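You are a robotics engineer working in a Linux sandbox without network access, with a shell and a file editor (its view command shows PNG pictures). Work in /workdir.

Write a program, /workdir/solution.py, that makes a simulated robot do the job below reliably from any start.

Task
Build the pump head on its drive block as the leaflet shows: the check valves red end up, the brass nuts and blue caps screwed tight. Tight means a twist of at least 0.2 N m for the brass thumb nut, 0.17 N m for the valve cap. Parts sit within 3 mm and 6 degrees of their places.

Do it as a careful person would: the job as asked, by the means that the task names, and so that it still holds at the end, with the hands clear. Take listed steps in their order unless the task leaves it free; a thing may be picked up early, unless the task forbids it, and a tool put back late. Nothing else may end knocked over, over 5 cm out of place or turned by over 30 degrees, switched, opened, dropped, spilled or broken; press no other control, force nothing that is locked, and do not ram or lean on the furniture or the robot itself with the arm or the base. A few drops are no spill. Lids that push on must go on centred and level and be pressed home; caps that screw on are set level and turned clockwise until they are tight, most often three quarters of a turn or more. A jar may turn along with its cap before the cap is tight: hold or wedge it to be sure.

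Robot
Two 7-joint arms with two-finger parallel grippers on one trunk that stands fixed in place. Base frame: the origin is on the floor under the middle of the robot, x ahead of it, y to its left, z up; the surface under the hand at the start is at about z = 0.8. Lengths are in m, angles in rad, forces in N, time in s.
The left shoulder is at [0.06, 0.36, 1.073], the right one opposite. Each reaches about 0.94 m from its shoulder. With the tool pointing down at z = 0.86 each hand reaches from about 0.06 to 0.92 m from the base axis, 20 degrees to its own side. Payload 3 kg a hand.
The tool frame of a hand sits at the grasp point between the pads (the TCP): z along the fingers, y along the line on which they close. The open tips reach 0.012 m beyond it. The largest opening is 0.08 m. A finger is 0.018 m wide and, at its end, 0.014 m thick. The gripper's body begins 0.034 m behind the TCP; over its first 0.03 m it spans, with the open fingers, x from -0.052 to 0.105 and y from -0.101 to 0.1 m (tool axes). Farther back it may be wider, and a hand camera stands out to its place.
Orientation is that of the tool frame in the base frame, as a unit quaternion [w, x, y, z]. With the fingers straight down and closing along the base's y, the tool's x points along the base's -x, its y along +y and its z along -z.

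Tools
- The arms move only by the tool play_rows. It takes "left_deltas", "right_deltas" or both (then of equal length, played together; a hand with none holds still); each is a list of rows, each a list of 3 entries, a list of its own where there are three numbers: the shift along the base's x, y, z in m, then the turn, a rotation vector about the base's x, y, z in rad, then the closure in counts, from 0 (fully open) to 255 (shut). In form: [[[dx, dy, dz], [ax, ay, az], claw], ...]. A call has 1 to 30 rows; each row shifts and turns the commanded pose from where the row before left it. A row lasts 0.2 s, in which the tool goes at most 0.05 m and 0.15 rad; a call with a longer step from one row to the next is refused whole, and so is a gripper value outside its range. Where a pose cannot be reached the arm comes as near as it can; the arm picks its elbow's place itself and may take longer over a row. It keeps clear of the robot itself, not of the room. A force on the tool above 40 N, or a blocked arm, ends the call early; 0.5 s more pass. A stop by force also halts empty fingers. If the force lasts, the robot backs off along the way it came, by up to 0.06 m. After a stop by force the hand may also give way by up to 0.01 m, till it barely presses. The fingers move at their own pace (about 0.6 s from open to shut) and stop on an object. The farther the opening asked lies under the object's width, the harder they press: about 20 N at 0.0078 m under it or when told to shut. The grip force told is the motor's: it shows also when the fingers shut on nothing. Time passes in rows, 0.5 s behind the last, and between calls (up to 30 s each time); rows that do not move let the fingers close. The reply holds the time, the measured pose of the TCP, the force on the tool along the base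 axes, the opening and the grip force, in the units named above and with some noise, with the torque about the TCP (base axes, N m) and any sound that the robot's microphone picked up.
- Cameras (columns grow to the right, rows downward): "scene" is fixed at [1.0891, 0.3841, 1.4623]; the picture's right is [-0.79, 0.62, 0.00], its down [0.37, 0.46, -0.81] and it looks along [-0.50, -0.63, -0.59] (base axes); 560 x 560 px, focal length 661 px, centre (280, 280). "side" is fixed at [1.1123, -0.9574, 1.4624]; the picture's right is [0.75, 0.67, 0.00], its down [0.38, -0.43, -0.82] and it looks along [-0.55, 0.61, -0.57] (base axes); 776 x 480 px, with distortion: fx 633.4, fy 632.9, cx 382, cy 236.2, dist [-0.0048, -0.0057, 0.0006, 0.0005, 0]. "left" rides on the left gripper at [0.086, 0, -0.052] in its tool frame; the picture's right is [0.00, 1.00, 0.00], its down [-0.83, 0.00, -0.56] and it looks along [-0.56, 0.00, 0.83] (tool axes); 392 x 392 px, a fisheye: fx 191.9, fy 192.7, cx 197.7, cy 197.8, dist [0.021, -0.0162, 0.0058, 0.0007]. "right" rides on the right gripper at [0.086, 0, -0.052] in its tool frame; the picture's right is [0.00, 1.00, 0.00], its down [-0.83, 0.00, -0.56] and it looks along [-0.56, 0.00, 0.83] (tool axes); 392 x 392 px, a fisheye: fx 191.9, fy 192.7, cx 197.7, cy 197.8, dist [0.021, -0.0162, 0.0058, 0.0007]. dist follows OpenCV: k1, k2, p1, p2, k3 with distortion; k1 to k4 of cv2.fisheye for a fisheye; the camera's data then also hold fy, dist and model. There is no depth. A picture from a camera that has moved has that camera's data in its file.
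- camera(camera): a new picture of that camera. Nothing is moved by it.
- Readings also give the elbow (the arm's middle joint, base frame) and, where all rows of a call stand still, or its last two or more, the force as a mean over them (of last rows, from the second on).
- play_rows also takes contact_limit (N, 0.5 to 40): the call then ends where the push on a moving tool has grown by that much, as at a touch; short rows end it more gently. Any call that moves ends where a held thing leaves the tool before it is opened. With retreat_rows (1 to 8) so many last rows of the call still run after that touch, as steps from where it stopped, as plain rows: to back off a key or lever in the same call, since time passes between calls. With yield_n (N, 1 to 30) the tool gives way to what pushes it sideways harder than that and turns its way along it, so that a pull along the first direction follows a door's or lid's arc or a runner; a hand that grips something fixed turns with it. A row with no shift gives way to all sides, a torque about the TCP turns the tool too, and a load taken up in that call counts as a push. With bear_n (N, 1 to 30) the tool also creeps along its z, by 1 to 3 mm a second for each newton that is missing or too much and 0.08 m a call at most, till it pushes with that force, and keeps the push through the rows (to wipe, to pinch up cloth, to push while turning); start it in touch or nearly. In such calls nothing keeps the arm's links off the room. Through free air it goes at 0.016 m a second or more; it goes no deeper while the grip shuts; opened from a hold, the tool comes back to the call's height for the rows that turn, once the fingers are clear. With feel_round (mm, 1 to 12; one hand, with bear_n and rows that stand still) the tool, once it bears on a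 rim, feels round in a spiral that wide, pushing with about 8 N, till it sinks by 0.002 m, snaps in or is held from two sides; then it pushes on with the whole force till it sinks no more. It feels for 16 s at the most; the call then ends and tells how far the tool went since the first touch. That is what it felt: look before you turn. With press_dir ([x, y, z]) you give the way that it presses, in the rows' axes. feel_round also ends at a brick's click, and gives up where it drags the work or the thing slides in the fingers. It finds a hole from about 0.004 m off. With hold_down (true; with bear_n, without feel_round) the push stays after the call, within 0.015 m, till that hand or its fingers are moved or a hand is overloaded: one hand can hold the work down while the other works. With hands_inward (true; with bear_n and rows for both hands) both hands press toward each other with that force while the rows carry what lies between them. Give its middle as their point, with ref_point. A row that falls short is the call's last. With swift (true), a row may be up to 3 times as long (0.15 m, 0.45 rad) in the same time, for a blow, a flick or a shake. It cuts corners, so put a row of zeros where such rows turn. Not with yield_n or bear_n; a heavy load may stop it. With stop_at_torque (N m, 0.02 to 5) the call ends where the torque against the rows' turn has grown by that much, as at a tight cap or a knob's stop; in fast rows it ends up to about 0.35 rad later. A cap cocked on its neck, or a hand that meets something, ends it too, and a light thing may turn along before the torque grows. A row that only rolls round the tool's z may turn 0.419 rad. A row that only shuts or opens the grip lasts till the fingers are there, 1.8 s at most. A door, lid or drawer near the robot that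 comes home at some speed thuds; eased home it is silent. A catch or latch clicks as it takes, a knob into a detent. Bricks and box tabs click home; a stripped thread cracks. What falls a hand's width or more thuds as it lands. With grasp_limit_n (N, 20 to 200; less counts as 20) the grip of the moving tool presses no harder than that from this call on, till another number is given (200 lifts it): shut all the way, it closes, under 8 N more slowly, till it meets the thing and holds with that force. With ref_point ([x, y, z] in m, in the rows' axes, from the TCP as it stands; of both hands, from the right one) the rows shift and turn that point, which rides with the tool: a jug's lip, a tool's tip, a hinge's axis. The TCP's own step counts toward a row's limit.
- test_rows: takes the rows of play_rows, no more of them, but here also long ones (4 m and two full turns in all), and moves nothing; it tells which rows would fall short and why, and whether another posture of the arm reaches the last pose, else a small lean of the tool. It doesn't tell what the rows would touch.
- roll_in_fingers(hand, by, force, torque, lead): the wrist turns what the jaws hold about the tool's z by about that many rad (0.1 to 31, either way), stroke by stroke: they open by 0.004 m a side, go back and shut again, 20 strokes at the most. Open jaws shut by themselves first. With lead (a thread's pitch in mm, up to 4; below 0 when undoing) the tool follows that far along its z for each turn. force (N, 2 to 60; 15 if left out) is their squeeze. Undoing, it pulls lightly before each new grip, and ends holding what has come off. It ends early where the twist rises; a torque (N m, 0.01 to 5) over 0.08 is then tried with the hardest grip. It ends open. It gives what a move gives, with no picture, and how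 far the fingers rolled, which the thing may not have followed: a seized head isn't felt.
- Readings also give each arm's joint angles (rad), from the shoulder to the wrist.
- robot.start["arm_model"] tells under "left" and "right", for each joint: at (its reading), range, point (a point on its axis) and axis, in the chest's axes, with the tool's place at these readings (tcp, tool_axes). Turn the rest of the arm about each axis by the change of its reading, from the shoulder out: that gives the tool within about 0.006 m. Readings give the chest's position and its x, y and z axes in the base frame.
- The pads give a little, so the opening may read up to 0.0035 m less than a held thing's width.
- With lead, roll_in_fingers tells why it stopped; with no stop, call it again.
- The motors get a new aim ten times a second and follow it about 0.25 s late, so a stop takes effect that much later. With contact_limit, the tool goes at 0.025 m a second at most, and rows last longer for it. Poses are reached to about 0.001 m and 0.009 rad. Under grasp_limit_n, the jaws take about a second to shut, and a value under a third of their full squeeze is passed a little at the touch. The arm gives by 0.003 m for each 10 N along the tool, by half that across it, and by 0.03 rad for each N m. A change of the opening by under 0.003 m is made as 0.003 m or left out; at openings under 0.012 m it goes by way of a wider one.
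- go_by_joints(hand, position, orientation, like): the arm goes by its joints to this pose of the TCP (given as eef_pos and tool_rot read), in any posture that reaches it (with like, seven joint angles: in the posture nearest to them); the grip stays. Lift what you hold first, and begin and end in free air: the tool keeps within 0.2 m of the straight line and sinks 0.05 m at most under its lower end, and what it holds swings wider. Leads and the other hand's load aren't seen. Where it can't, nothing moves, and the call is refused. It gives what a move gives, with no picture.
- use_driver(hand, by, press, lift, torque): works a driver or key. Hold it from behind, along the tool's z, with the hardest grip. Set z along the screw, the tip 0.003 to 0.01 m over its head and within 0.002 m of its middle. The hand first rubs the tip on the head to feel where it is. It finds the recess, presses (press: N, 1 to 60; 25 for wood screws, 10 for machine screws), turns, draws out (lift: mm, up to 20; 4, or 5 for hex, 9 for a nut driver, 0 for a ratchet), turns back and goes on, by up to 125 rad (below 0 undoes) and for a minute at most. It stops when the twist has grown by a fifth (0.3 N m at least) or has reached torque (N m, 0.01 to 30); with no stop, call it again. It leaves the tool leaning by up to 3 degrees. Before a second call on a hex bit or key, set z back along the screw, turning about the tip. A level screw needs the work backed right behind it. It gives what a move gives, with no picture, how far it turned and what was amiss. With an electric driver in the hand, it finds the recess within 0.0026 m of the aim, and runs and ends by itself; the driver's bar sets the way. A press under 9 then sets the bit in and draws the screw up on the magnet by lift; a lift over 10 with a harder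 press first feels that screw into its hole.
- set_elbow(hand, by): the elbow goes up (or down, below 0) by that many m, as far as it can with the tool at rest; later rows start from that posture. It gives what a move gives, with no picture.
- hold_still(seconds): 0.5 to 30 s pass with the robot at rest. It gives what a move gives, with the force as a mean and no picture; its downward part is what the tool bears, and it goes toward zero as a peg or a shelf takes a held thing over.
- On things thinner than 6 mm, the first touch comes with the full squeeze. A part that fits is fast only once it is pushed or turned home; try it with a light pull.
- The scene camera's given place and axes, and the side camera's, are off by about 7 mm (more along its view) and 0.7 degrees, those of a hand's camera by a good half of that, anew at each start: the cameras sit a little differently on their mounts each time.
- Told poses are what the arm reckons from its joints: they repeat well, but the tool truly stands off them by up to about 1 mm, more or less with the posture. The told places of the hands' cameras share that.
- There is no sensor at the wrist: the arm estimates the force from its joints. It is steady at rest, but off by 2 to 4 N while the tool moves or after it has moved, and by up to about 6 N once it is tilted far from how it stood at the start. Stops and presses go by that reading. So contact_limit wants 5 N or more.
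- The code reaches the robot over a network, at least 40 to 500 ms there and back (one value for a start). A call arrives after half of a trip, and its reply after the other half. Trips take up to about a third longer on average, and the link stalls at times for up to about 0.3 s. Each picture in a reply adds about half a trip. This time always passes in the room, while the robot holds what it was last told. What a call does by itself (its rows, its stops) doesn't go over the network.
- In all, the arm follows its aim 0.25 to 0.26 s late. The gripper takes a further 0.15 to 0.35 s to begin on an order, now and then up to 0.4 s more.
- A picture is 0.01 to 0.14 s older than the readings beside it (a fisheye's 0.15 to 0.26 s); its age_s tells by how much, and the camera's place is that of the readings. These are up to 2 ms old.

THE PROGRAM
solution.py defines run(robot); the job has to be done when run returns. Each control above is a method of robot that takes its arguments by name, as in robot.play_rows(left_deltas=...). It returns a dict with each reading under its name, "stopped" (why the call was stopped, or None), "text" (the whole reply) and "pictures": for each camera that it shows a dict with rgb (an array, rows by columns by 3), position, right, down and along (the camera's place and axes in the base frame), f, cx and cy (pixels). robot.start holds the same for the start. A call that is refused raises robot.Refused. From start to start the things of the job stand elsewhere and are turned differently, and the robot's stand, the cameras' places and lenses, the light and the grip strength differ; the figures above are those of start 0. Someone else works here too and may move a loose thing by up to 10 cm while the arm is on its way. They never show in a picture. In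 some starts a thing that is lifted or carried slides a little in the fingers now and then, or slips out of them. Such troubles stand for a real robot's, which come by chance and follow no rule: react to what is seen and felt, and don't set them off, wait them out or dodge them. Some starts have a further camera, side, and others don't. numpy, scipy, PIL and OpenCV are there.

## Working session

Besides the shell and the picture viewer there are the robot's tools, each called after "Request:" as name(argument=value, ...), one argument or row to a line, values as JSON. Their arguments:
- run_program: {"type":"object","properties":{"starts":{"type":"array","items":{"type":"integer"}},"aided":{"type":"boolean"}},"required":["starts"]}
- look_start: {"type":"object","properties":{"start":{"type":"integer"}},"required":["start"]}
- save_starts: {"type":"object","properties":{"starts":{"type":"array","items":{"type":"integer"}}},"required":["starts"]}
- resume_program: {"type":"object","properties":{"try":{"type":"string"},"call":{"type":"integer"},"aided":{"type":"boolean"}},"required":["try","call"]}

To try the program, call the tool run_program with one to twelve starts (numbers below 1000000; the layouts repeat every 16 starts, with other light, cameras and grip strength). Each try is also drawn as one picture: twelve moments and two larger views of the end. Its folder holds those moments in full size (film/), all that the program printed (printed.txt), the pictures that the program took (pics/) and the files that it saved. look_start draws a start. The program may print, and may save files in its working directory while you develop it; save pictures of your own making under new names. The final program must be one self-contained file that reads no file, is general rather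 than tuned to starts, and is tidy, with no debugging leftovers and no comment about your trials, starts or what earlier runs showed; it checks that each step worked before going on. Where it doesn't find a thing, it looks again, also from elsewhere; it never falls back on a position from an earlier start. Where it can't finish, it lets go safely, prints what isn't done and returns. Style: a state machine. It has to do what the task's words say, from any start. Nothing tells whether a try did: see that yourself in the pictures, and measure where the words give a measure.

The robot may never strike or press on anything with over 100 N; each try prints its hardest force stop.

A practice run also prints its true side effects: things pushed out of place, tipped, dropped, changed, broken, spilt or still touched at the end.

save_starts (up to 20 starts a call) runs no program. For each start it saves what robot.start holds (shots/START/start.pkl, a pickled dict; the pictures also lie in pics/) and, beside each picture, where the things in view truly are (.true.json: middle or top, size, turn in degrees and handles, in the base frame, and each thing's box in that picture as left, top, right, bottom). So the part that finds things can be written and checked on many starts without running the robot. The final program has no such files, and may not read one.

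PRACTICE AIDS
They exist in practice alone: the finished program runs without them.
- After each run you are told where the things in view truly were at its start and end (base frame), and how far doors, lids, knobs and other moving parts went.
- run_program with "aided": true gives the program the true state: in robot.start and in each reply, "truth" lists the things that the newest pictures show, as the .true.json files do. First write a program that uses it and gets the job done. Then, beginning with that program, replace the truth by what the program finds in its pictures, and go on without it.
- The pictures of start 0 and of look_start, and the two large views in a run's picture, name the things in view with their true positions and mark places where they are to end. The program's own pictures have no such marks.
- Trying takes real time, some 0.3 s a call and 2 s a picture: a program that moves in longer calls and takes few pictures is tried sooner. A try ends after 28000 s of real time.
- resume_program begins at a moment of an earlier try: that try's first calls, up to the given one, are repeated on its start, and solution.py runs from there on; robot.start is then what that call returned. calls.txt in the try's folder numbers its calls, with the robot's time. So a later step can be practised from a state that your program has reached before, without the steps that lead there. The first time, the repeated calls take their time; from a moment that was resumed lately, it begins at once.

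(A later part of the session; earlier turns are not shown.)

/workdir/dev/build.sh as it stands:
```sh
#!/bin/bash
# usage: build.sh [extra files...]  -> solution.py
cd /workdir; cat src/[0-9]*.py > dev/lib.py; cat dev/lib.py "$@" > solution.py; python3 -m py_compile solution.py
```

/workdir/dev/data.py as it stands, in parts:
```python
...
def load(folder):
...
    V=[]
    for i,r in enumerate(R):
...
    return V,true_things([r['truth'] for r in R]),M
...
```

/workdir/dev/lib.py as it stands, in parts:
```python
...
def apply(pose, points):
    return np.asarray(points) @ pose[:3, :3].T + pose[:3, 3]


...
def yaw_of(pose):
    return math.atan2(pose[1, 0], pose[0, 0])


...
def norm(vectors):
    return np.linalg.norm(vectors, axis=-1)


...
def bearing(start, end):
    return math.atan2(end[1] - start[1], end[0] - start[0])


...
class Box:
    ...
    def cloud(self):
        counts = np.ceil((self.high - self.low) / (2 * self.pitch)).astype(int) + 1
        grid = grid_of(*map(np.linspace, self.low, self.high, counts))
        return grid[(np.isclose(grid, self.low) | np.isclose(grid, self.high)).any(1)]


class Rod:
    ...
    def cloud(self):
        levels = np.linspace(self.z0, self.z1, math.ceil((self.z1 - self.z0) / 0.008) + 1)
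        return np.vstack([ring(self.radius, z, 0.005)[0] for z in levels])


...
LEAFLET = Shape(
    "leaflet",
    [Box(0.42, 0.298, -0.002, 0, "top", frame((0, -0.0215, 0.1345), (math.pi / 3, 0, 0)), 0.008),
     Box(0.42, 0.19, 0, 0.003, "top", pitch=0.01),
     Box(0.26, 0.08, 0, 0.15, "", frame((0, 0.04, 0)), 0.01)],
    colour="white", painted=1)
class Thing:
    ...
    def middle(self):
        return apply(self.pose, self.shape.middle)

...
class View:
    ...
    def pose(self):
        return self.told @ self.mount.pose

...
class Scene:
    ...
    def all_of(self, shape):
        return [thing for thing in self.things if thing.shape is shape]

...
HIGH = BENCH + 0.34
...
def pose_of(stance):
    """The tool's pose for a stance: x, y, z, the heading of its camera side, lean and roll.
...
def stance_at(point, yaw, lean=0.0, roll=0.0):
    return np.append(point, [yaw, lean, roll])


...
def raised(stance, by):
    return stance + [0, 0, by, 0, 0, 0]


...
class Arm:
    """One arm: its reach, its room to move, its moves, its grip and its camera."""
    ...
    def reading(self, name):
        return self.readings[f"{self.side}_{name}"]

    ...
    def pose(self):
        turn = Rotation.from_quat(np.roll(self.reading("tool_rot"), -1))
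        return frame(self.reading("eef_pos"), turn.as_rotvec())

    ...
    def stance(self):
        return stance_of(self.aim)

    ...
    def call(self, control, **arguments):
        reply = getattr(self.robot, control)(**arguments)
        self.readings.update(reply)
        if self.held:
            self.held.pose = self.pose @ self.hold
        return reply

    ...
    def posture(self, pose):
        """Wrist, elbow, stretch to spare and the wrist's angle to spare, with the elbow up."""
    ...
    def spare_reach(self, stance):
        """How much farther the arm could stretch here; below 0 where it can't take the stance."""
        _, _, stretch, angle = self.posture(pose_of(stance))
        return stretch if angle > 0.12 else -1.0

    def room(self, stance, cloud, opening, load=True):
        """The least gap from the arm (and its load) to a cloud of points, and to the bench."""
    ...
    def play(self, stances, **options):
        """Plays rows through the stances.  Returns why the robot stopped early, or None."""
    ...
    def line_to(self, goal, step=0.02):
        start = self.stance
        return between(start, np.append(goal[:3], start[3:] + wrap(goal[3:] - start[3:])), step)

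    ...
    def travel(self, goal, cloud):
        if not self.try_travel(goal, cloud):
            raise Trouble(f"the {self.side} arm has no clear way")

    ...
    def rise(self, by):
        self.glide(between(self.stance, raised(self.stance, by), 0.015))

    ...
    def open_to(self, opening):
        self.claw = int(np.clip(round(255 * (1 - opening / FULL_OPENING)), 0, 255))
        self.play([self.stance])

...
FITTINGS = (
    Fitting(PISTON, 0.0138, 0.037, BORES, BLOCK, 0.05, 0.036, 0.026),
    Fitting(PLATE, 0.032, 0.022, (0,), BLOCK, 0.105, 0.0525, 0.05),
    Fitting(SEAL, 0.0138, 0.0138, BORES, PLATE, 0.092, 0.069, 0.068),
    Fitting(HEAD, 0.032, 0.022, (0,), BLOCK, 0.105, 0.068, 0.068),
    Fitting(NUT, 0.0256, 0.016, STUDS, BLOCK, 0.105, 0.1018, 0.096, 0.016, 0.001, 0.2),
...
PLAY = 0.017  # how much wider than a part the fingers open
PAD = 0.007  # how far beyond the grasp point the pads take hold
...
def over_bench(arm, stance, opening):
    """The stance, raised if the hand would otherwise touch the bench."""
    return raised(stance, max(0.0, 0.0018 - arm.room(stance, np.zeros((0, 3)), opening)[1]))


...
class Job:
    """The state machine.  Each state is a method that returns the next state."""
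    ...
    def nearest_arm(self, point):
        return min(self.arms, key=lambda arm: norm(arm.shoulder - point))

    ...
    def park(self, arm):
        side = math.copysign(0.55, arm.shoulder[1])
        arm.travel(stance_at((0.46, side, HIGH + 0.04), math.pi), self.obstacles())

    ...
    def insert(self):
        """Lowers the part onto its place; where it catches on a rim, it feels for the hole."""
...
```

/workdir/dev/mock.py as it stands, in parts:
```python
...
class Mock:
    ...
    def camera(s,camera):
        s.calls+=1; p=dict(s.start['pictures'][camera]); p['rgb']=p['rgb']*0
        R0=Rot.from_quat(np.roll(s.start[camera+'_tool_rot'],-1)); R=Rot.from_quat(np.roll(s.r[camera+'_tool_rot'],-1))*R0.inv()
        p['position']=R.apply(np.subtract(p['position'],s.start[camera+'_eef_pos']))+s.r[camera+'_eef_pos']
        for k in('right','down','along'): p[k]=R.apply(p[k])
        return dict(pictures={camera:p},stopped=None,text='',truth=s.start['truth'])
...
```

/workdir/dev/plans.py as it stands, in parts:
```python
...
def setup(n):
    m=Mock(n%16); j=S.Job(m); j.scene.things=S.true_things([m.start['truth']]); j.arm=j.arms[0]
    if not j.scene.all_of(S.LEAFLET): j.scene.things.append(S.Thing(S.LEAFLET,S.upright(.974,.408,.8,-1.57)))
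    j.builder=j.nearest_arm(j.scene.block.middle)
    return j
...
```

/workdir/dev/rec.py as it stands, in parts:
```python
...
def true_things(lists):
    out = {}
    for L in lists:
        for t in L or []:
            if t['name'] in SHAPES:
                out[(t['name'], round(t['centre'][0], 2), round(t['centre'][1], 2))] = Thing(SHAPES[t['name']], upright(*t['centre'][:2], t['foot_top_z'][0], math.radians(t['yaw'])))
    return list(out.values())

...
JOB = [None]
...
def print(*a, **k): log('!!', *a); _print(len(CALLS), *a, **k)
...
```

```bash
cd /workdir; cat dev/rec.py dev/mock.py dev/blind.py dev/plans.py dev/top.py dev/calls.py dev/data.py
```

```text
import pickle, traceback, time as _time
np.set_printoptions(precision=4, suppress=True, linewidth=160)
REC, CALLS, LOG = [], [], []
_look, _call = Arm.look, Arm.call
def _rec_call(self, control, **arguments):
    reply = _call(self, control, **arguments)
    CALLS.append(dict(side=self.side, control=control, args=arguments, aim=self.aim.copy(), pose=self.pose,
                      held=(self.held.shape.name, self.hold.copy()) if self.held else None,
                      reply={k: v for k, v in reply.items() if k not in ('pictures',)}, tag=getattr(Arm, 'tag', '')))
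    if control == 'camera':
        picture = dict(reply["pictures"][self.side])
        picture['rgb'] = cv2.imencode('.png', np.ascontiguousarray(picture['rgb']), [cv2.IMWRITE_PNG_COMPRESSION, 1])[1]
        REC.append(dict(side=self.side, picture=picture, tool=self.pose, opening=self.opening, tag=getattr(Arm, 'tag', ''),
                    truth=reply.get('truth'), mount=self.mount.error.copy(), time=self.readings['time_s'], call=len(CALLS),
                    held=(self.held.shape.name, self.hold.copy()) if self.held else None,
                    q=self.reading('joint angles'), elbow=self.reading('elbow')))
    return reply
def _rec_look(self, *a, **k):
    view = _look(self, *a, **k); view.index = len(REC) - 1
    return view
Arm.look, Arm.call = _rec_look, _rec_call
def save_rec():
    for i in range(0, len(REC), 80): pickle.dump(REC[i:i + 80], open(f'rec{i // 80}.pkl', 'wb'))
    pickle.dump(CALLS, open('calls.pkl', 'wb')); open('log.txt', 'w').write('\n'.join(LOG) + '\n')

SHAPES = {'pump drive block': BLOCK, 'wash plate': PLATE, 'pump head': HEAD, 'piston': PISTON, 'piston seal': SEAL, 'check valve': VALVE,
          'link capillary': LINK, 'brass thumb nut': NUT, 'valve cap': CAP, 'leaflet': LEAFLET, 'piston holder': PISTON_HOLDER, 'check valve holder': VALVE_HOLDER}
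def true_things(lists):
    out = {}
    for L in lists:
        for t in L or []:
            if t['name'] in SHAPES:
                out[(t['name'], round(t['centre'][0], 2), round(t['centre'][1], 2))] = Thing(SHAPES[t['name']], upright(*t['centre'][:2], t['foot_top_z'][0], math.radians(t['yaw'])))
    return list(out.values())

def _truth_of(thing):
    T = [t for t in (CALLS[-1]['reply'].get('truth') or [] if CALLS else []) if SHAPES.get(t['name']) is thing.shape]
    if not T: return ''
    t = min(T, key=lambda t: norm(np.subtract(t['centre'], thing.middle)))
    return f"<true {((np.subtract(t['centre'], thing.middle)) * 1e3).round(1)} z{t['foot_top_z'][0]} yaw{t['yaw']:.0f} tilt{t['tilt']}>"
def _fmt(x):
    if isinstance(x, Thing): return f"{x.shape.name}@{x.pose[:3, 3]}/{math.degrees(yaw_of(x.pose)):.1f}"
    if isinstance(x, Shape): return x.name
    if isinstance(x, View): return f"#{x.index}"
    if isinstance(x, Find): return f"{x.merit:.2f}{x.thing.middle[:2].round(3)}"
    if isinstance(x, list): return '[' + ' '.join(map(_fmt, x[:6])) + ']'
    if isinstance(x, float): return f'{x:.4f}'
    return str(x)
JOB = [None]
def log(*a): LOG.append(f"{len(CALLS):4d} " + ' '.join(map(_fmt, a)))
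def note(kind, *a):
    j = JOB[0]
    if kind == 'measure':
        thing, found, merit, views = a
        log('  measure', thing.shape, ((found.pose - thing.pose)[:3, 3] * 1e3).round(1), f'merit {merit:.2f}', views[-4:], _truth_of(found))
    elif kind == 'hold':
        kept, views = a
        log('  hold', ((kept.pose - j.arm.hold)[:3, 3] * 1e3).round(2), f'sup {support(kept, views):.2f}', f'w {j.arm.opening}', views, _truth_of(j.part))
    elif kind == 'slide':
        merit, slid, kept, views = a
        log('    slide', f'{merit:.2f}', ((slid.middle - kept.middle) * 1e3).round(1), np.degrees(turn_between(kept.pose, slid.pose)).round(1))
    elif kind in ('between', 'over'):
        log('  ' + kind, f'sup {support(a[0], [a[1]], j.scene.things):.2f}', a[1], _truth_of(a[0]))
    elif kind == 'calibrate':
        log('  calibrate', *a, [(m.error * 1e3).round(1) for m in {v.mount for v in a[2]}], _truth_of(a[1]))
    else: log('  ' + kind, *a, _truth_of(j.part) if j.part else '')
_print = print
def print(*a, **k): log('!!', *a); _print(len(CALLS), *a, **k)
def _wrap(name):
    f = getattr(Job, name)
    def g(self):
        Arm.tag = name; JOB[0] = self
        extra = ''
        if name in ('approach', 'set_down') and self.grasp: extra = f"{self.grasp.arm.side} {self.grasp.stance.round(3)} spot {None if self.spot is None else self.spot[:2, 3].round(3)}"
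        log(name.upper(), f"t{self.arms[0].readings['time_s']:.0f}", self.part or '', extra)
        return f(self)
    g.__name__ = name; setattr(Job, name, g)
for _n in STATES if 'STATES' in globals() else [n for n in 'survey calibrate sweep search plan approach pick set_down drag carry insert screw tighten let_go push_home inspect recover finish review stand_up'.split() if hasattr(Job, n)]: _wrap(_n)
_run = run
def run(robot):
    try:
        _run(robot)
    finally:
        save_rec()
"""kinematic stand-in for the robot, to catch plain bugs before a real run"""
import pickle, json, glob, numpy as np, sys
from scipy.spatial.transform import Rotation as Rot
class Mock:
    class Refused(Exception): pass
    def __init__(s,n):
        s.start=pickle.load(open(f'/workdir/shots/{n}/start.pkl','rb'))
        s.start['truth']=[t for f in glob.glob(f'/workdir/shots/{n}/pics/*.true.json') for t in json.load(open(f))['things']]
        s.r={k:v for k,v in s.start.items() if k not in('pictures','arm_model','truth')}; s.calls=0; s.job=None
    def play_rows(s,**k):
        s.calls+=1
        if s.calls>2200: raise TimeoutError
        for h in('left','right'):
            rows=k.get(h+'_deltas')
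            if not rows: continue
            assert 1<=len(rows)<=30; json.dumps(k)
            p=np.array(s.r[h+'_eef_pos']); R=Rot.from_quat(np.roll(s.r[h+'_tool_rot'],-1))
            for d,a,c in rows:
                assert np.linalg.norm(d)<=.05 and (np.linalg.norm(a)<=.15 or np.linalg.norm(a)<=.41 and np.linalg.norm(a[:2])<.02),(d,a)
                p=p+d; R=Rot.from_rotvec(a)*R
            s.r[h+'_eef_pos']=p.tolist(); s.r[h+'_tool_rot']=np.roll(R.as_quat(),1).tolist(); s.r[h+'_grip_width']=.08*(1-c/255); s.r['time_s']+=.2*len(rows)+.7
            j=s.job(); s.r[h+'_gripper_force']=0
            if c==255 and j.part and j.grasp: s.r[h+'_grip_width']=j.grasp.width; s.r[h+'_gripper_force']=20
            s.r[h+'_force']=[0,0,40 if sys._getframe(4).f_code.co_name=='press' else 0]
            if s.r[h+'_force'][2]: s.r[h+'_eef_pos'][2]-=.006
        return dict(s.r,pictures={},text='',stopped='the torque' if 'stop_at_torque' in k else None)
    def set_elbow(s,**k): return dict(s.r,pictures={},text='')
    def roll_in_fingers(s,**k): return dict(s.r,pictures={},text='')
    def test_rows(s,**k): return dict(text='every row is in reach')
    def hold_still(s,**k): return dict(s.r,pictures={},text='')
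    def camera(s,camera):
        s.calls+=1; p=dict(s.start['pictures'][camera]); p['rgb']=p['rgb']*0
        R0=Rot.from_quat(np.roll(s.start[camera+'_tool_rot'],-1)); R=Rot.from_quat(np.roll(s.r[camera+'_tool_rot'],-1))*R0.inv()
        p['position']=R.apply(np.subtract(p['position'],s.start[camera+'_eef_pos']))+s.r[camera+'_eef_pos']
        for k in('right','down','along'): p[k]=R.apply(p[k])
        return dict(pictures={camera:p},stopped=None,text='',truth=s.start['truth'])
if __name__=='__main__':
    import runpy,time,os
    os.makedirs('/tmp/mock',exist_ok=True); os.chdir('/tmp/mock')
    g=runpy.run_path('/workdir/solution.py')
    for n in map(int,sys.argv[1:]):
        m=Mock(n); t=time.time(); g['run'](m); print(n,'calls',m.calls,'sim',round(m.r['time_s']),'cpu',round(time.time()-t,1),len(g['REC'])); g['REC'].clear()
"""mock run of the motion logic: vision always agrees"""
import sys,os,time,io,contextlib,importlib.util,numpy as np
sys.path.insert(0,'/workdir/dev'); from mock import Mock
os.makedirs('/tmp/mock',exist_ok=True); os.chdir('/tmp/mock')
spec=importlib.util.spec_from_file_location('sol','/workdir/solution.py'); S=importlib.util.module_from_spec(spec); spec.loader.exec_module(S)
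S.fit=lambda *a,**k:None; S.support=S.rating=lambda *a,**k:1.0; S.Job.check_hold=lambda s,v:s.arm.hold; S.save_rec=lambda:None
S.Scene.measure=lambda *a,**k:True; S.Scene.calibrate=lambda *a,**k:True; S.Scene.take_stock=S.Scene.check_stock=lambda *a,**k:None
S.note=lambda k,*a: S.log('  ',k,*a) if k=='sector' else None
for n in map(int,sys.argv[1:]):
    m=Mock(n); m.job=lambda:S.JOB[0]; t=time.time(); out=io.StringIO()
    def landmarks(s,views):
        s.things=S.true_things([m.start['truth']])
        if not s.all_of(S.LEAFLET): s.things.append(S.Thing(S.LEAFLET,S.upright(.974,.408,.8,-1.57)))
    S.Scene.find_landmarks=landmarks
    with contextlib.redirect_stdout(out):
        try: S.run(m)
        except TimeoutError: print('TIMEOUT')
    L=out.getvalue().splitlines()
    print(n,'calls',m.calls,'sim',round(m.r['time_s']),'cpu',round(time.time()-t,1),'pics',len(S.REC),'setdowns',sum('SET_DOWN' in l for l in S.LOG),'sectors',[round(float(l.split()[3])-float(l.split()[2]),1) for l in S.LOG if 'sector' in l])
    for l in L[:7]: print('    ',l[:170],flush=True)
    open(f'/tmp/mock/log{n}.txt','w').write('\n'.join(S.LOG))
    S.REC.clear(); S.CALLS.clear(); S.LOG.clear()
"""plans every part of a layout on its own, and the routes for it"""
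import sys,os,time,importlib.util,numpy as np,math
sys.path.insert(0,'/workdir/dev'); from mock import Mock
spec=importlib.util.spec_from_file_location('sol','/workdir/solution.py'); S=importlib.util.module_from_spec(spec); spec.loader.exec_module(S)
S.note=lambda *a:None
def setup(n):
    m=Mock(n%16); j=S.Job(m); j.scene.things=S.true_things([m.start['truth']]); j.arm=j.arms[0]
    if not j.scene.all_of(S.LEAFLET): j.scene.things.append(S.Thing(S.LEAFLET,S.upright(.974,.408,.8,-1.57)))
    j.builder=j.nearest_arm(j.scene.block.middle)
    return j
def plan_all(j,limit=99):
    out=[]
    while j.steps:
        j.part=None; j.choose(); t=time.time(); st=j.plan(); t=time.time()-t; g=j.grasp; p=j.part
        r=min(S.norm((p.middle-a.shoulder)[:2]) for a in j.arms); name=f"{p.shape.name.split()[-1]}({p.middle[0]:.2f},{p.middle[1]:.2f},r{r:.2f})"+(f' {t:.0f}s' if t>2 else '')
        if st.__name__!='approach': out.append(f"**{name} {st.__name__}"+('(nospot)' if g else ''))
        elif j.spot is not None: out.append(f"{name} {g.arm.side[0]} l{g.stance[4]:.2f}"+(f" ROLL{g.stance[5]:.2f}" if g.stance[5] else '')+f"->({j.spot[0,3]:.2f},{j.spot[1,3]:.2f})")
        elif g.stance[4]: out.append(f"{name} direct l{g.stance[4]:.2f}")
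        p.pose=j.place_at(j.fitting.seat); p.fitted=True; j.steps.pop(0)
    return out
if __name__=='__main__':
  for n in map(int,sys.argv[1:]):
    j=setup(n); t0=time.time(); out=plan_all(j)
    print(n,f'{time.time()-t0:.0f}s','; '.join(out),flush=True)
"""top view of a layout from its truth"""
import sys; sys.path.insert(0,'/workdir/dev')
from data import *
def top(things,name,extra=()):
    K=700; im=np.full((int(1.5*K),int(1.0*K),3),255,np.uint8)
    f=lambda p:(int((p[0]-.15)*K),int((.75-p[1])*K))
    for sy in (.36,-.36):
        for r in (.80,.92): cv2.circle(im,f((.06,sy)),int(r*K),(200,200,200))
    for t in things:
        for p in t.cloud(): cv2.circle(im,f(p),1,(120,120,120) if t.shape is LEAFLET else (0,0,0),-1)
        cv2.putText(im,t.shape.name.split()[-1],f(t.middle+[.015,.015,0]),0,.4,(0,0,255))
    return im
if __name__=='__main__':
    ims=[top(true_things([json.load(open(f))['things'] for f in glob.glob(f'/workdir/shots/{n}/pics/*.true.json')]),n) for n in sys.argv[1:]]
    cv2.imwrite('/workdir/v/a.png',np.hstack(ims))
import sys; sys.path.insert(0,'/workdir/dev')
from data import *
np.set_printoptions(precision=3,suppress=True,linewidth=200)
C=pickle.load(open(sys.argv[1]+'/calls.pkl','rb')); a,b=int(sys.argv[2]),int(sys.argv[3]) if len(sys.argv)>3 else None
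for i,c in list(enumerate(C))[a:b]:
    r=c['reply']; s=c['side']
    if c['control']=='camera': print(i,'look',c['tag']); continue
    if s+'_force' not in r: print(i,c['control'],r['text'][:200]); continue
    rows=c['args'].get(s+'_deltas',[])
    print(i,c['control'][:4],s[0],len(rows),{k:v for k,v in c['args'].items() if 'deltas' not in k and k!='hand'} or '',f"t{r['time_s']:.0f}",stance_of(c['pose']),'miss',((c['pose'][:3,3]-c['aim'][:3,3])*1e3).round(1),'F',r[s+'_force'],'w',r[s+'_grip_width'],'q',np.round(r[s+'_joint angles'],2) if len(sys.argv)>4 else '',(r['stopped'] or '')[:90])
import sys,pickle,glob,json,cv2,numpy as np,math
sys.path.insert(0,'/workdir/dev')
from lib import *
from show import grid
np.set_printoptions(precision=4,suppress=True,linewidth=170)
SHAPES = {'pump drive block': BLOCK, 'wash plate': PLATE, 'pump head': HEAD, 'piston': PISTON, 'piston seal': SEAL, 'check valve': VALVE,
          'link capillary': LINK, 'brass thumb nut': NUT, 'valve cap': CAP, 'leaflet': LEAFLET, 'piston holder': PISTON_HOLDER, 'check valve holder': VALVE_HOLDER}
def true_things(lists):
    out = {}
    for L in lists:
        for t in L or []:
            if t['name'] in SHAPES:
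                out[(t['name'], round(t['centre'][0], 2), round(t['centre'][1], 2))] = Thing(SHAPES[t['name']], upright(*t['centre'][:2], t['foot_top_z'][0], math.radians(t['yaw'])))
    return list(out.values())
def records(folder):
    R=[r for f in sorted(glob.glob(folder+'/rec*.pkl')) for r in pickle.load(open(f,'rb'))]
    return R
def view_of(r,mount=None):
    p=dict(r['picture'])
    if p['rgb'].ndim<3: p['rgb']=cv2.imdecode(p['rgb'],cv2.IMREAD_COLOR)
    if mount is None: mount=Mount(); mount.correct(r['mount'])
    v=View(p,mount,r['tool'],r['opening']); v.tag=r['tag']; v.side=r['side']; v.rec=r; return v
def load(folder):
    R=records(folder); M={'left':Mount(),'right':Mount()}
    V=[]
    for i,r in enumerate(R):
        v=view_of(r,M[r['side']]); v.index=i; V.append(v)
    return V,true_things([r['truth'] for r in R]),M
def bgr(v): return np.clip(v.rgb[...,::-1],0,255).astype(np.uint8).copy()
def draw(v,things,k=1,col=(0,0,255),im=None):
    if im is None: im=cv2.resize(bgr(v),None,fx=k,fy=k,interpolation=cv2.INTER_CUBIC)
    for t in things:
        P=apply(t.pose,t.shape.outline(apply(inverse(t.pose),v.eye))[0]); P=P[v.shows(P)]
        for u in (v.project(P)+.5)*k-.5: cv2.circle(im,(int(round(u[0]*4)),int(round(u[1]*4))),2,col,-1,shift=2)
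    return im
def crop(v,things,centre,half=50,k=4,**kw):
    u=v.project(centre); x,y=[int(np.clip(c-half,0,392-2*half)) for c in u]
    return draw(v,things,k,**kw)[y*k:(y+2*half)*k,x*k:(x+2*half)*k]
def calibrated(folder):
    V,T,M=load(folder); B=[t for t in T if t.shape is BLOCK][0]
    for side in M:
        b=Thing(BLOCK,B.pose.copy()); vs=[v for v in V if v.side==side and v.tag=='cal']; others=[t for t in T if t is not B]
        fit([b],vs,reach=9,blockers=others,calibrate=True); fit([b],vs,reach=3,blockers=others,calibrate=True)
    return V,T,M
FOLDERS=[f[:-8] for f in sorted(glob.glob('/workdir/runs/00[789]_start*/rec.pkl'))]
```

```bash
cd /workdir; export OMP_NUM_THREADS=1; dev/build.sh dev/rec.py; timeout 100 python3 dev/top.py 1 3 9; cp v/a.png v/a1.png; timeout 100 python3 dev/top.py 12 15 2; cp v/a.png v/a2.png; python3 -c "
import cv2,numpy as np
a=np.vstack([cv2.imread('v/a1.png')[100:950],cv2.imread('v/a2.png')[100:950]]); cv2.imwrite('v/a.png',cv2.resize(a,None,fx=.75,fy=.75,interpolation=cv2.INTER_AREA))"
```

```text
(no output)
```

View /workdir/v/a.png

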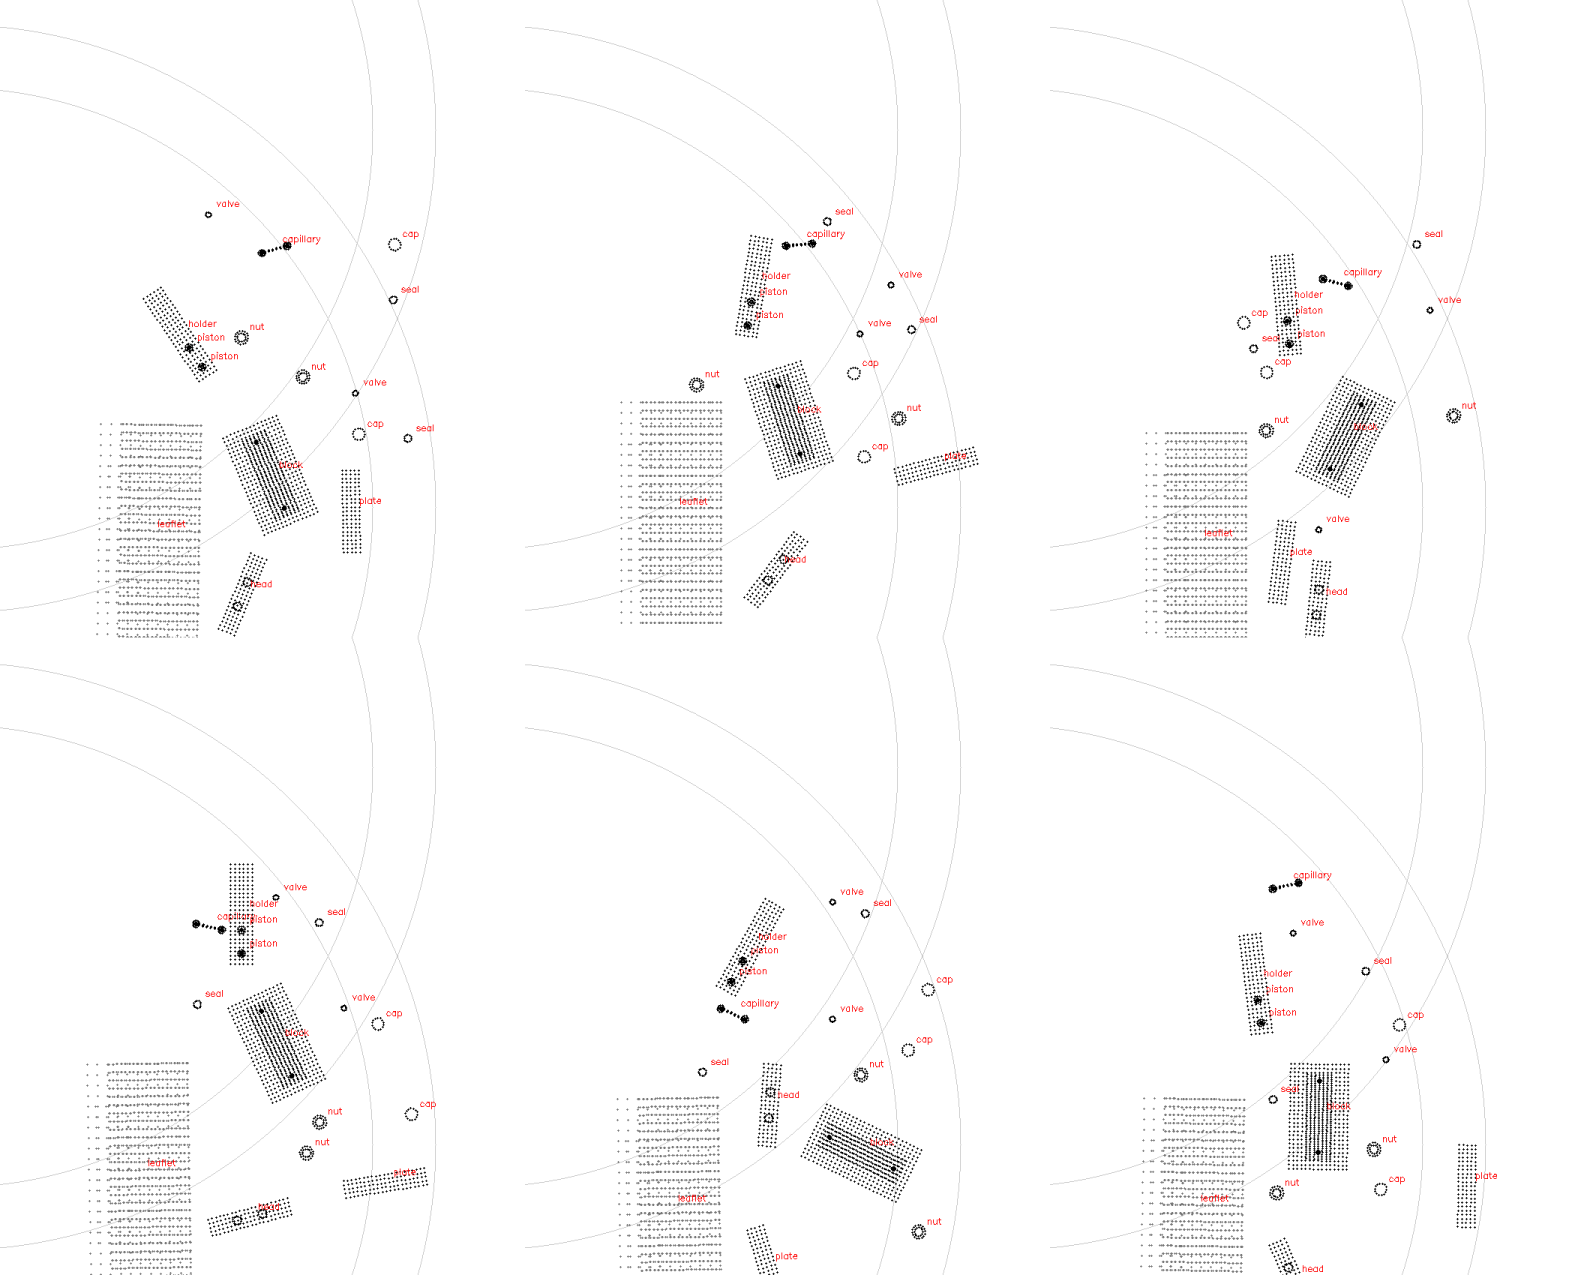

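```bash
cd /workdir; export OMP_NUM_THREADS=1; cat > dev/far.py <<'EOF'
import sys; sys.path.insert(0,'/workdir/dev')
from plans import *
np.set_printoptions(precision=3,suppress=True,linewidth=200)
for n in range(16):
    j=setup(n); L=j.scene.all_of(S.LEAFLET)[0]; lc=L.cloud(); top=lc[lc[:,2]>lc[:,2].max()-.003]
    print(n,'leaflet',L.pose[:2,3].round(3),round(math.degrees(S.yaw_of(L.pose))),'top',top.min(0),top.max(0))
    for f in S.FITTINGS:
        for p in j.scene.all_of(f.shape):
            a=j.nearest_arm(p.middle); r=S.norm((p.middle-a.shoulder)[:2])
            if r<0.8: continue
            res=[]
            for arm in j.arms:
                out=S.bearing(arm.shoulder,p.middle)
                for lean in (0.2,0.35,.48,.58,.7,.8,.9,1.0):
                    st=S.stance_at(S.apply(p.pose,(0,0,f.grip-S.PAD)),out,lean); st[:3]-=S.PAD*S.pose_of(st)[:3,2]
                    st=S.over_bench(arm,st,f.width+S.PLAY)
                    if arm.spare_reach(st)>0.003:
                        g=arm.room(st,lc,0.03)[0]; res.append(f"{arm.side[0]}{lean}:{g*1e3:.0f}")
            if any(int(x.split(':')[1])<8 for x in res): print('    ',p.shape.name,p.middle[:2],f'r{r:.3f}',' '.join(res))
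EOF
timeout 500 python3 dev/far.py; python3 - <<'EOF'
import json,glob
for f in glob.glob('/workdir/shots/1/pics/*.true.json'):
    for t in json.load(open(f))['things']:
        if t['name']=='leaflet': print(f,t)
EOF
```

```text
0 leaflet [ 0.395 -0.581] 86 top [ 0.326 -0.787  1.063] [ 0.357 -0.368  1.064]
1 leaflet [ 0.434 -0.412] 89 top [ 0.376 -0.621  1.063] [ 0.385 -0.201  1.064]
     piston seal [ 0.927 -0.228] r0.877 r0.48:-35 r0.58:-21 r0.7:-18 r0.8:-21 r0.9:-29
2 leaflet [ 0.421 -0.482] 89 top [ 0.363 -0.691  1.063] [ 0.372 -0.271  1.064]
     wash plate [ 0.944 -0.438] r0.887 r0.58:-30 r0.7:-22 r0.8:-24 r0.9:-29 r1.0:-34
3 leaflet [ 0.428 -0.369] 90 top [ 0.373 -0.579  1.063] [ 0.375 -0.159  1.064]
     wash plate [ 0.933 -0.281] r0.877 r0.48:-27 r0.58:-13 r0.7:-10 r0.8:-13 r0.9:-21
     piston seal [ 0.886 -0.021] r0.893 l0.9:20 l1.0:20 r0.58:-51 r0.7:-47 r0.8:-47 r0.9:-50 r1.0:-48
     check valve [0.847 0.064] r0.841 l0.2:20 l0.35:20 l0.48:20 l0.58:20 l0.7:20 l0.8:20 r0.58:-50 r0.7:-51 r0.8:-51 r0.9:-50 r1.0:-49
4 leaflet [ 0.381 -0.512] 90 top [ 0.326 -0.722  1.063] [ 0.328 -0.302  1.064]
5 leaflet [ 0.433 -0.417] 94 top [ 0.364 -0.63   1.063] [ 0.395 -0.211  1.064]
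     link capillary [0.853 0.061] r0.848 l0.35:20 l0.48:20 l0.58:20 l0.7:20 l0.8:20 r0.7:-41 r0.8:-41 r0.9:-39 r1.0:-35
6 leaflet [0.974 0.408] -90 top [1.027 0.198 1.063] [1.029 0.618 1.064]
7 leaflet [ 0.44  -0.523] 90 top [ 0.385 -0.733  1.063] [ 0.387 -0.313  1.064]
     check valve [ 0.906 -0.089] r0.888 r0.58:5 r0.7:8 r0.8:7 r0.9:5 r1.0:3
8 leaflet [ 0.365 -0.398] 89 top [ 0.307 -0.607  1.063] [ 0.316 -0.187  1.064]
9 leaflet [ 0.428 -0.428] 90 top [ 0.373 -0.638  1.063] [ 0.375 -0.218  1.064]
     brass thumb nut [ 0.919 -0.185] r0.877 r0.48:-33 r0.58:-18 r0.7:-15 r0.8:-18 r0.9:-26
     check valve [0.874 0.016] r0.884 l0.48:20 l0.58:20 l0.7:20 l0.8:20 l0.9:20 r0.7:-49 r0.8:-49 r0.9:-46 r1.0:-43
10 leaflet [ 0.38  -0.423] 93 top [ 0.314 -0.636  1.063] [ 0.338 -0.216  1.064]
11 leaflet [ 0.421 -0.414] 89 top [ 0.363 -0.623  1.063] [ 0.372 -0.203  1.064]
     link capillary [ 0.877 -0.037] r0.879 l0.8:20 l0.9:20 l1.0:20 r0.48:-36 r0.58:-22 r0.7:-20 r0.8:-25 r0.9:-32
12 leaflet [ 0.415 -0.415] 91 top [ 0.357 -0.626  1.063] [ 0.366 -0.206  1.064]
     valve cap [ 0.934 -0.301] r0.876 r0.48:-15 r0.58:-4 r0.7:-0 r0.8:-3 r0.9:-10
     valve cap [ 0.87  -0.129] r0.842 r0.2:-32 r0.35:15 r0.48:20 r0.58:20 r0.7:20 r0.8:14
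13 leaflet [ 0.365 -0.315] 90 top [ 0.31  -0.525  1.063] [ 0.312 -0.105  1.064]
14 leaflet [ 0.416 -0.405] 90 top [ 0.361 -0.615  1.063] [ 0.363 -0.195  1.064]
     check valve [ 0.864 -0.117] r0.840 r0.2:-24 r0.35:17 r0.48:20 r0.58:20 r0.7:19 r0.8:12
15 leaflet [ 0.425 -0.481] 91 top [ 0.367 -0.692  1.063] [ 0.376 -0.272  1.064]
     brass thumb nut [ 0.9   -0.525] r0.856 r0.35:-15 r0.48:6 r0.58:10 r0.7:8 r0.8:2 r0.9:-6
     valve cap [ 0.88  -0.179] r0.840 r0.2:-24 r0.35:17 r0.48:20 r0.58:20 r0.7:20 r0.8:13
     valve cap [ 0.918 -0.064] r0.907 r0.8:-31 r0.9:-30 r1.0:-27
/workdir/shots/1/pics/000_side.true.json {'name': 'leaflet', 'centre': [0.434, -0.412, 0.933], 'size': [0.42, 0.193, 0.265], 'yaw': 89.0, 'tilt': 0, 'foot_top_z': [0.8, 1.065], 'box': [313, 20, 475, 203]}
/workdir/shots/1/pics/000_scene.true.json {'name': 'leaflet', 'centre': [0.434, -0.412, 0.933], 'size': [0.42, 0.193, 0.265], 'yaw': 89.0, 'tilt': 0, 'foot_top_z': [0.8, 1.065], 'box': [0, 173, 217, 511]}
/workdir/shots/1/pics/000_right.true.json {'name': 'leaflet', 'centre': [0.434, -0.412, 0.933], 'size': [0.42, 0.193, 0.265], 'yaw': 89.0, 'tilt': 0, 'foot_top_z': [0.8, 1.065], 'box': [-18, 6, 384, 136]}
/workdir/shots/1/pics/000_left.true.json {'name': 'leaflet', 'centre': [0.434, -0.412, 0.933], 'size': [0.42, 0.193, 0.265], 'yaw': 89.0, 'tilt': 0, 'foot_top_z': [0.8, 1.065], 'box': [-21, 46, 95, 160]}
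```

```bash
cd /workdir; cat > dev/e_far.py <<'EOF'

def _run(robot):
    j = Job(robot); JOB[0] = j
    j.scene.things = true_things([robot.start['truth']])
    L = j.scene.all_of(LEAFLET)[0]; lc = L.cloud()
    arm = j.arm = j.arms[1]
    for a in j.arms:
        a.rise(max(0.0, HIGH - a.stance[2])); j.park(a)
    best = None
    for f in FITTINGS:
        for p in j.scene.all_of(f.shape):
            r = norm((p.middle - arm.shoulder)[:2])
            if p.middle[1] < -0.05 and (best is None or r > best[0]): best = r, f, p
    r, f, p = best
    out = bearing(arm.shoulder, p.middle); lean = 0.7 if r < 0.9 else 0.9
    st = stance_at(apply(p.pose, (0, 0, f.grip - PAD)), out, lean); st[:3] -= PAD * pose_of(st)[:3, 2]
    st = over_bench(arm, st, f.width + PLAY)
    print(p.shape.name, p.middle, r, st)
    arm.open_to(f.width + PLAY + 0.01)
    arm.travel(raised(st, 0.2), j.scene.cloud())
    def tell(tag):
        rep = arm.call('camera', camera='scene')
        t = [t for t in rep.get('truth') or [] if t['name'] == 'leaflet']
        e = np.array(arm.reading('elbow'))
        print(tag, 'z', arm.pose[2, 3].round(3), 'miss', ((arm.pose - arm.aim)[:3, 3] * 1e3).round(1), 'elb', e, 'mod', arm.posture(arm.pose)[1].round(3), 'real gap %.0f' % ((norm(lc - e).min() - .052) * 1e3),
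              'F', arm.reading('force'), t and (t[0]['centre'], t[0]['yaw'], t[0]['tilt']))
    Arm.call = _call
    tell('top')
    for h in (0.14, 0.1, 0.08, 0.06, 0.05, 0.04, 0.03, 0.02, 0.01, 0.0):
        stop = arm.play(arm.line_to(raised(st, h), 0.005) + [raised(st, h)] * 3)
        tell(f'h{h} {stop or ""}')
        if stop: break
    robot.camera(camera='side') if 'side' in robot.start['pictures'] else None
    arm.play(arm.line_to(raised(st, 0.2), 0.01))
    tell('end')
EOF
dev/build.sh dev/rec.py dev/e_far.py
```

```text
(no output)
```

Request:
run_program(
  starts=[1,15,9],
  aided=true,
)

```text
start 1: the program ran to its end; ended at 42 s after 25 calls; force stops 0; side effects: none; picture: runs/022_start1/film.png
truly, at the start (base frame, m): pump drive block middle [0.665, -0.298, 0.852], turned -67.0 degrees; wash plate middle [0.819, -0.367, 0.809], turned 91.0 degrees; pump head middle [0.612, -0.525, 0.821], turned 67.0 degrees; piston middle [0.535, -0.092, 0.839], turned 124.0 degrees; piston seal middle [0.899, 0.036, 0.804], turned 69.0 degrees; check valve middle [0.827, -0.142, 0.812], turned 143.0 degrees; piston middle [0.51, -0.055, 0.839], turned 124.0 degrees; piston seal middle [0.927, -0.228, 0.804], turned 151.0 degrees; check valve middle [0.547, 0.198, 0.812], turned 43.0 degrees; link capillary middle [0.673, 0.132, 0.823], turned -164.0 degrees; brass thumb nut middle [0.727, -0.111, 0.808], turned 102.0 degrees; valve cap middle [0.902, 0.141, 0.813], turned -106.0 degrees; brass thumb nut middle [0.61, -0.036, 0.808], turned 127.0 degrees; valve cap middle [0.834, -0.22, 0.813], turned 128.0 degrees; leaflet middle [0.434, -0.412, 0.933], turned 89.0 degrees; piston holder middle [0.493, -0.03, 0.81], turned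 124.0 degrees
truly, at the end (base frame, m): pump drive block middle [0.665, -0.298, 0.852], turned -67.0 degrees; wash plate middle [0.819, -0.367, 0.809], turned 91.0 degrees; pump head middle [0.612, -0.525, 0.821], turned 67.0 degrees; piston middle [0.535, -0.092, 0.839], turned 124.0 degrees; piston seal middle [0.899, 0.036, 0.804], turned 69.0 degrees; check valve middle [0.827, -0.142, 0.812], turned 143.0 degrees; piston middle [0.51, -0.055, 0.839], turned 124.0 degrees; piston seal middle [0.927, -0.228, 0.804], turned 151.0 degrees; check valve middle [0.547, 0.198, 0.812], turned 43.0 degrees; link capillary middle [0.673, 0.132, 0.823], turned -164.0 degrees; brass thumb nut middle [0.727, -0.111, 0.808], turned 102.0 degrees; valve cap middle [0.902, 0.141, 0.813], turned -106.0 degrees; brass thumb nut middle [0.61, -0.036, 0.808], turned 127.0 degrees; valve cap middle [0.834, -0.22, 0.813], turned 128.0 degrees; check valve holder middle [0.7, 0.01, 0.807], turned 90.0 degrees
4 piston seal [ 0.927  -0.228   0.8044] 0.8769908779457173 [ 0.9225 -0.2287  0.8169  0.1511  0.7     0.    ]
6 top z 1.018 miss [-0.2  0.9  0.9] elb [ 0.3561 -0.3599  1.211 ] mod [ 0.349 -0.316  1.219] real gap 98 F [-0.1, -0.5, -1.2] []
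6 h0.14  z 0.958 miss [-0.5  1.3  0.8] elb [ 0.3663 -0.3582  1.187 ] mod [ 0.359 -0.314  1.195] real gap 72 F [-0.4, 1.0, -0.8] []
6 h0.1  z 0.918 miss [-0.   1.1  1.1] elb [ 0.373  -0.3562  1.166 ] mod [ 0.367 -0.313  1.174] real gap 51 F [-0.5, 0.5, -2.1] []
6 h0.08  z 0.898 miss [0.2 1.1 0.8] elb [ 0.3771 -0.3549  1.153 ] mod [ 0.371 -0.312  1.161] real gap 38 F [0.2, 1.7, -1.0] []
6 h0.06  z 0.878 miss [0.2 1.1 1.2] elb [ 0.379  -0.354   1.1411] mod [ 0.374 -0.312  1.149] real gap 26 F [-1.5, 1.3, -0.1] []
6 h0.05  z 0.87 miss [0.2 0.2 3.6] elb [ 0.381  -0.353   1.1349] mod [ 0.375 -0.312  1.144] real gap 19 F [-1.2, 2.1, -2.3] []
6 h0.04 stopped in row 4 (right hand): the arm was blocked (forearm on something outside); the commanded pose is now the measured one z 0.881 miss [0. 0. 0.] elb [ 0.379  -0.3542  1.141 ] mod [ 0.374 -0.313  1.148] real gap 26 F [-0.9, 1.7, -1.3] []
6 end z 1.017 miss [-0.5  0.9  0.4] elb [ 0.356  -0.3621  1.211 ] mod [ 0.349 -0.316  1.219] real gap 98 F [-1.4, 1.4, -1.2] []

start 15: the program ran to its end; ended at 26 s after 17 calls; force stops 0; side effects: none; picture: runs/022_start15/film.png
truly, at the start (base frame, m): pump drive block middle [0.791, -0.375, 0.852], turned -26.0 degrees; wash plate middle [0.611, -0.592, 0.809], turned 107.0 degrees; pump head middle [0.616, -0.284, 0.821], turned -94.0 degrees; piston middle [0.543, -0.049, 0.839], turned 61.0 degrees; piston seal middle [0.488, -0.221, 0.804], turned -126.0 degrees; check valve middle [0.736, -0.12, 0.818], turned 70.0 degrees; piston middle [0.565, -0.009, 0.839], turned 61.0 degrees; piston seal middle [0.798, 0.081, 0.804], turned -70.0 degrees; check valve middle [0.736, 0.103, 0.812], turned 117.0 degrees; link capillary middle [0.546, -0.11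, 0.823], turned 156.0 degrees; brass thumb nut middle [0.9, -0.525, 0.808], turned 27.0 degrees; valve cap middle [0.88, -0.179, 0.813], turned 2.0 degrees; brass thumb nut middle [0.79, -0.226, 0.808], turned -12.0 degrees; valve cap middle [0.918, -0.064, 0.813], turned -107.0 degrees; leaflet middle [0.425, -0.481, 0.933], turned 91.0 degrees; piston holder middle [0.579, 0.017, 0.81], turned 61.0 degrees
truly, at the end (base frame, m): pump drive block middle [0.791, -0.375, 0.852], turned -26.0 degrees; wash plate middle [0.611, -0.592, 0.809], turned 107.0 degrees; pump head middle [0.616, -0.284, 0.821], turned -94.0 degrees; piston middle [0.543, -0.049, 0.839], turned 61.0 degrees; piston seal middle [0.488, -0.221, 0.804], turned -126.0 degrees; check valve middle [0.736, -0.12, 0.818], turned 70.0 degrees; piston middle [0.565, -0.009, 0.839], turned 61.0 degrees; piston seal middle [0.798, 0.081, 0.804], turned -70.0 degrees; check valve middle [0.736, 0.103, 0.812], turned 117.0 degrees; link capillary middle [0.546, -0.11, 0.823], turned 156.0 degrees; brass thumb nut middle [0.9, -0.525, 0.808], turned 27.0 degrees; valve cap middle [0.88, -0.179, 0.813], turned 2.0 degrees; brass thumb nut middle [0.79, -0.226, 0.808], turned -12.0 degrees; valve cap middle [0.918, -0.064, 0.813], turned -107.0 degrees; check valve holder middle [0.743, -0.101, 0.807], turned 70.0 degrees; piston holder middle [0.579, 0.017, 0.81], turned 61.0 degrees
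4 valve cap [ 0.918 -0.064  0.813] 0.9074342069814209 [ 0.9128 -0.0658  0.8214  0.3323  0.9     0.    ]
6 top z 1.021 miss [-0.7 -0.5  0. ] elb [ 0.3671 -0.3099  1.1731] mod [ 0.35  -0.26   1.187] real gap 58 F [0.4, 0.7, -1.2] []
6 h0.14  z 0.962 miss [-0.4 -0.8  0.4] elb [ 0.3741 -0.305   1.1429] mod [ 0.359 -0.257  1.157] real gap 28 F [0.2, 1.2, 0.4] []
6 h0.1 stopped in row 7 (right hand): the arm was blocked (forearm on something outside); the commanded pose is now the measured one z 0.949 miss [0. 0. 0.] elb [ 0.376  -0.3019  1.1338] mod [ 0.361 -0.257  1.147] real gap 19 F [0.9, 0.3, -1.0] []
6 end z 1.021 miss [-0.6 -1.  -0.3] elb [ 0.367  -0.3101  1.1721] mod [ 0.35  -0.26   1.187] real gap 57 F [1.0, 3.0, 0.2] []

start 9: the program ran to its end; ended at 39 s after 25 calls; force stops 0; side effects: none; picture: runs/022_start9/film.png
truly, at the start (base frame, m): pump drive block middle [0.713, -0.225, 0.852], turned -116.0 degrees; wash plate middle [0.592, -0.464, 0.809], turned -97.0 degrees; pump head middle [0.66, -0.54, 0.821], turned 84.0 degrees; piston middle [0.606, -0.048, 0.839], turned 95.0 degrees; piston seal middle [0.538, -0.057, 0.804], turned 29.0 degrees; check valve middle [0.662, -0.402, 0.812], turned -114.0 degrees; piston middle [0.602, -0.004, 0.839], turned 95.0 degrees; piston seal middle [0.849, 0.141, 0.804], turned -74.0 degrees; check valve middle [0.874, 0.016, 0.812], turned -29.0 degrees; link capillary middle [0.694, 0.069, 0.823], turned -15.0 degrees; brass thumb nut middle [0.919, -0.185, 0.808], turned 53.0 degrees; valve cap middle [0.563, -0.102, 0.813], turned -13.0 degrees; brass thumb nut middle [0.562, -0.213, 0.808], turned -74.0 degrees; valve cap middle [0.519, -0.008, 0.813], turned -78.0 degrees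; leaflet middle [0.428, -0.428, 0.933], turned 90.0 degrees; piston holder middle [0.6, 0.026, 0.81], turned 95.0 degrees
truly, at the end (base frame, m): pump drive block middle [0.713, -0.225, 0.852], turned -116.0 degrees; wash plate middle [0.592, -0.464, 0.809], turned -97.0 degrees; pump head middle [0.66, -0.54, 0.821], turned 84.0 degrees; piston middle [0.606, -0.048, 0.839], turned 95.0 degrees; piston seal middle [0.538, -0.057, 0.804], turned 29.0 degrees; check valve middle [0.662, -0.402, 0.812], turned -114.0 degrees; piston middle [0.602, -0.004, 0.839], turned 95.0 degrees; piston seal middle [0.849, 0.141, 0.804], turned -74.0 degrees; check valve middle [0.874, 0.016, 0.812], turned -29.0 degrees; link capillary middle [0.694, 0.069, 0.823], turned -15.0 degrees; brass thumb nut middle [0.919, -0.185, 0.808], turned 53.0 degrees; valve cap middle [0.563, -0.102, 0.813], turned -13.0 degrees; brass thumb nut middle [0.562, -0.213, 0.808], turned -74.0 degrees; valve cap middle [0.519, -0.008, 0.813], turned -78.0 degrees; check valve holder middle [0.7, -0.04, 0.807], turned 90.0 degrees; piston holder middle [0.6, 0.026, 0.81], turned 95.0 degrees
4 brass thumb nut [ 0.919  -0.185   0.8085] 0.8766247829031529 [ 0.9146 -0.1859  0.8169  0.2009  0.7     0.    ]
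6 top z 1.018 miss [1.2 1.  0.6] elb [ 0.356  -0.3459  1.2101] mod [ 0.347 -0.301  1.218] real gap 96 F [-0.7, 0.1, -0.4] []
6 h0.14  z 0.957 miss [0.3 1.2 0.4] elb [ 0.3659 -0.3439  1.1861] mod [ 0.357 -0.299  1.194] real gap 71 F [-0.3, 0.1, -0.5] []
6 h0.1  z 0.918 miss [0.8 1.  1. ] elb [ 0.3731 -0.342   1.1651] mod [ 0.365 -0.298  1.173] real gap 50 F [-1.0, -0.6, 0.3] []
6 h0.08  z 0.898 miss [-0.1  0.9  0.7] elb [ 0.3762 -0.3401  1.154 ] mod [ 0.368 -0.297  1.162] real gap 39 F [-1.8, 1.3, 0.4] []
6 h0.06  z 0.878 miss [0.  0.9 1.2] elb [ 0.3791 -0.3389  1.141 ] mod [ 0.371 -0.296  1.15 ] real gap 26 F [-1.1, 0.2, 0.7] []
6 h0.05  z 0.872 miss [1.  0.3 4.8] elb [ 0.3802 -0.3379  1.135 ] mod [ 0.372 -0.296  1.144] real gap 20 F [0.3, -1.3, 0.2] []
6 h0.04 stopped in row 4 (right hand): the arm was blocked (forearm on something outside); the commanded pose is now the measured one z 0.882 miss [0. 0. 0.] elb [ 0.379 -0.338  1.138] mod [ 0.372 -0.296  1.147] real gap 23 F [-0.8, 0.1, 0.7] []
6 end z 1.018 miss [-0.8 -0.9  0.9] elb [ 0.355  -0.3501  1.2121] mod [ 0.345 -0.302  1.222] real gap 98 F [-0.7, -0.2, 0.2] []
```

```bash
cd /workdir; ls runs/022_start1/pics runs/022_start15/pics; cat runs/022_start1/calls.txt | tail -12 | cut -c1-300
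```

```text
runs/022_start1/pics:
000_left.json
000_left.png
000_right.json
000_right.png
000_scene.json
000_scene.png
000_side.json
000_side.png
013_scene.json
013_scene.png
015_scene.json
015_scene.png
017_scene.json
017_scene.png
019_scene.json
019_scene.png
021_scene.json
021_scene.png
023_scene.json
023_scene.png
025_scene.json
025_scene.png
026_side.json
026_side.png
028_scene.json
028_scene.png

runs/022_start15/pics:
000_left.json
000_left.png
000_right.json
000_right.png
000_scene.json
000_scene.png
000_side.json
000_side.png
013_scene.json
013_scene.png
015_scene.json
015_scene.png
017_scene.json
017_scene.png
018_side.json
018_side.png
020_scene.json
020_scene.png
14 26.1 s camera
15 28.7 s play_rows
16 28.9 s camera
17 31.3 s play_rows
18 31.5 s camera
19 33.8 s play_rows
20 34.1 s camera
21 36.6 s play_rows
22 36.8 s camera
23 37.3 s camera
24 41.0 s play_rows
25 41.3 s camera
```

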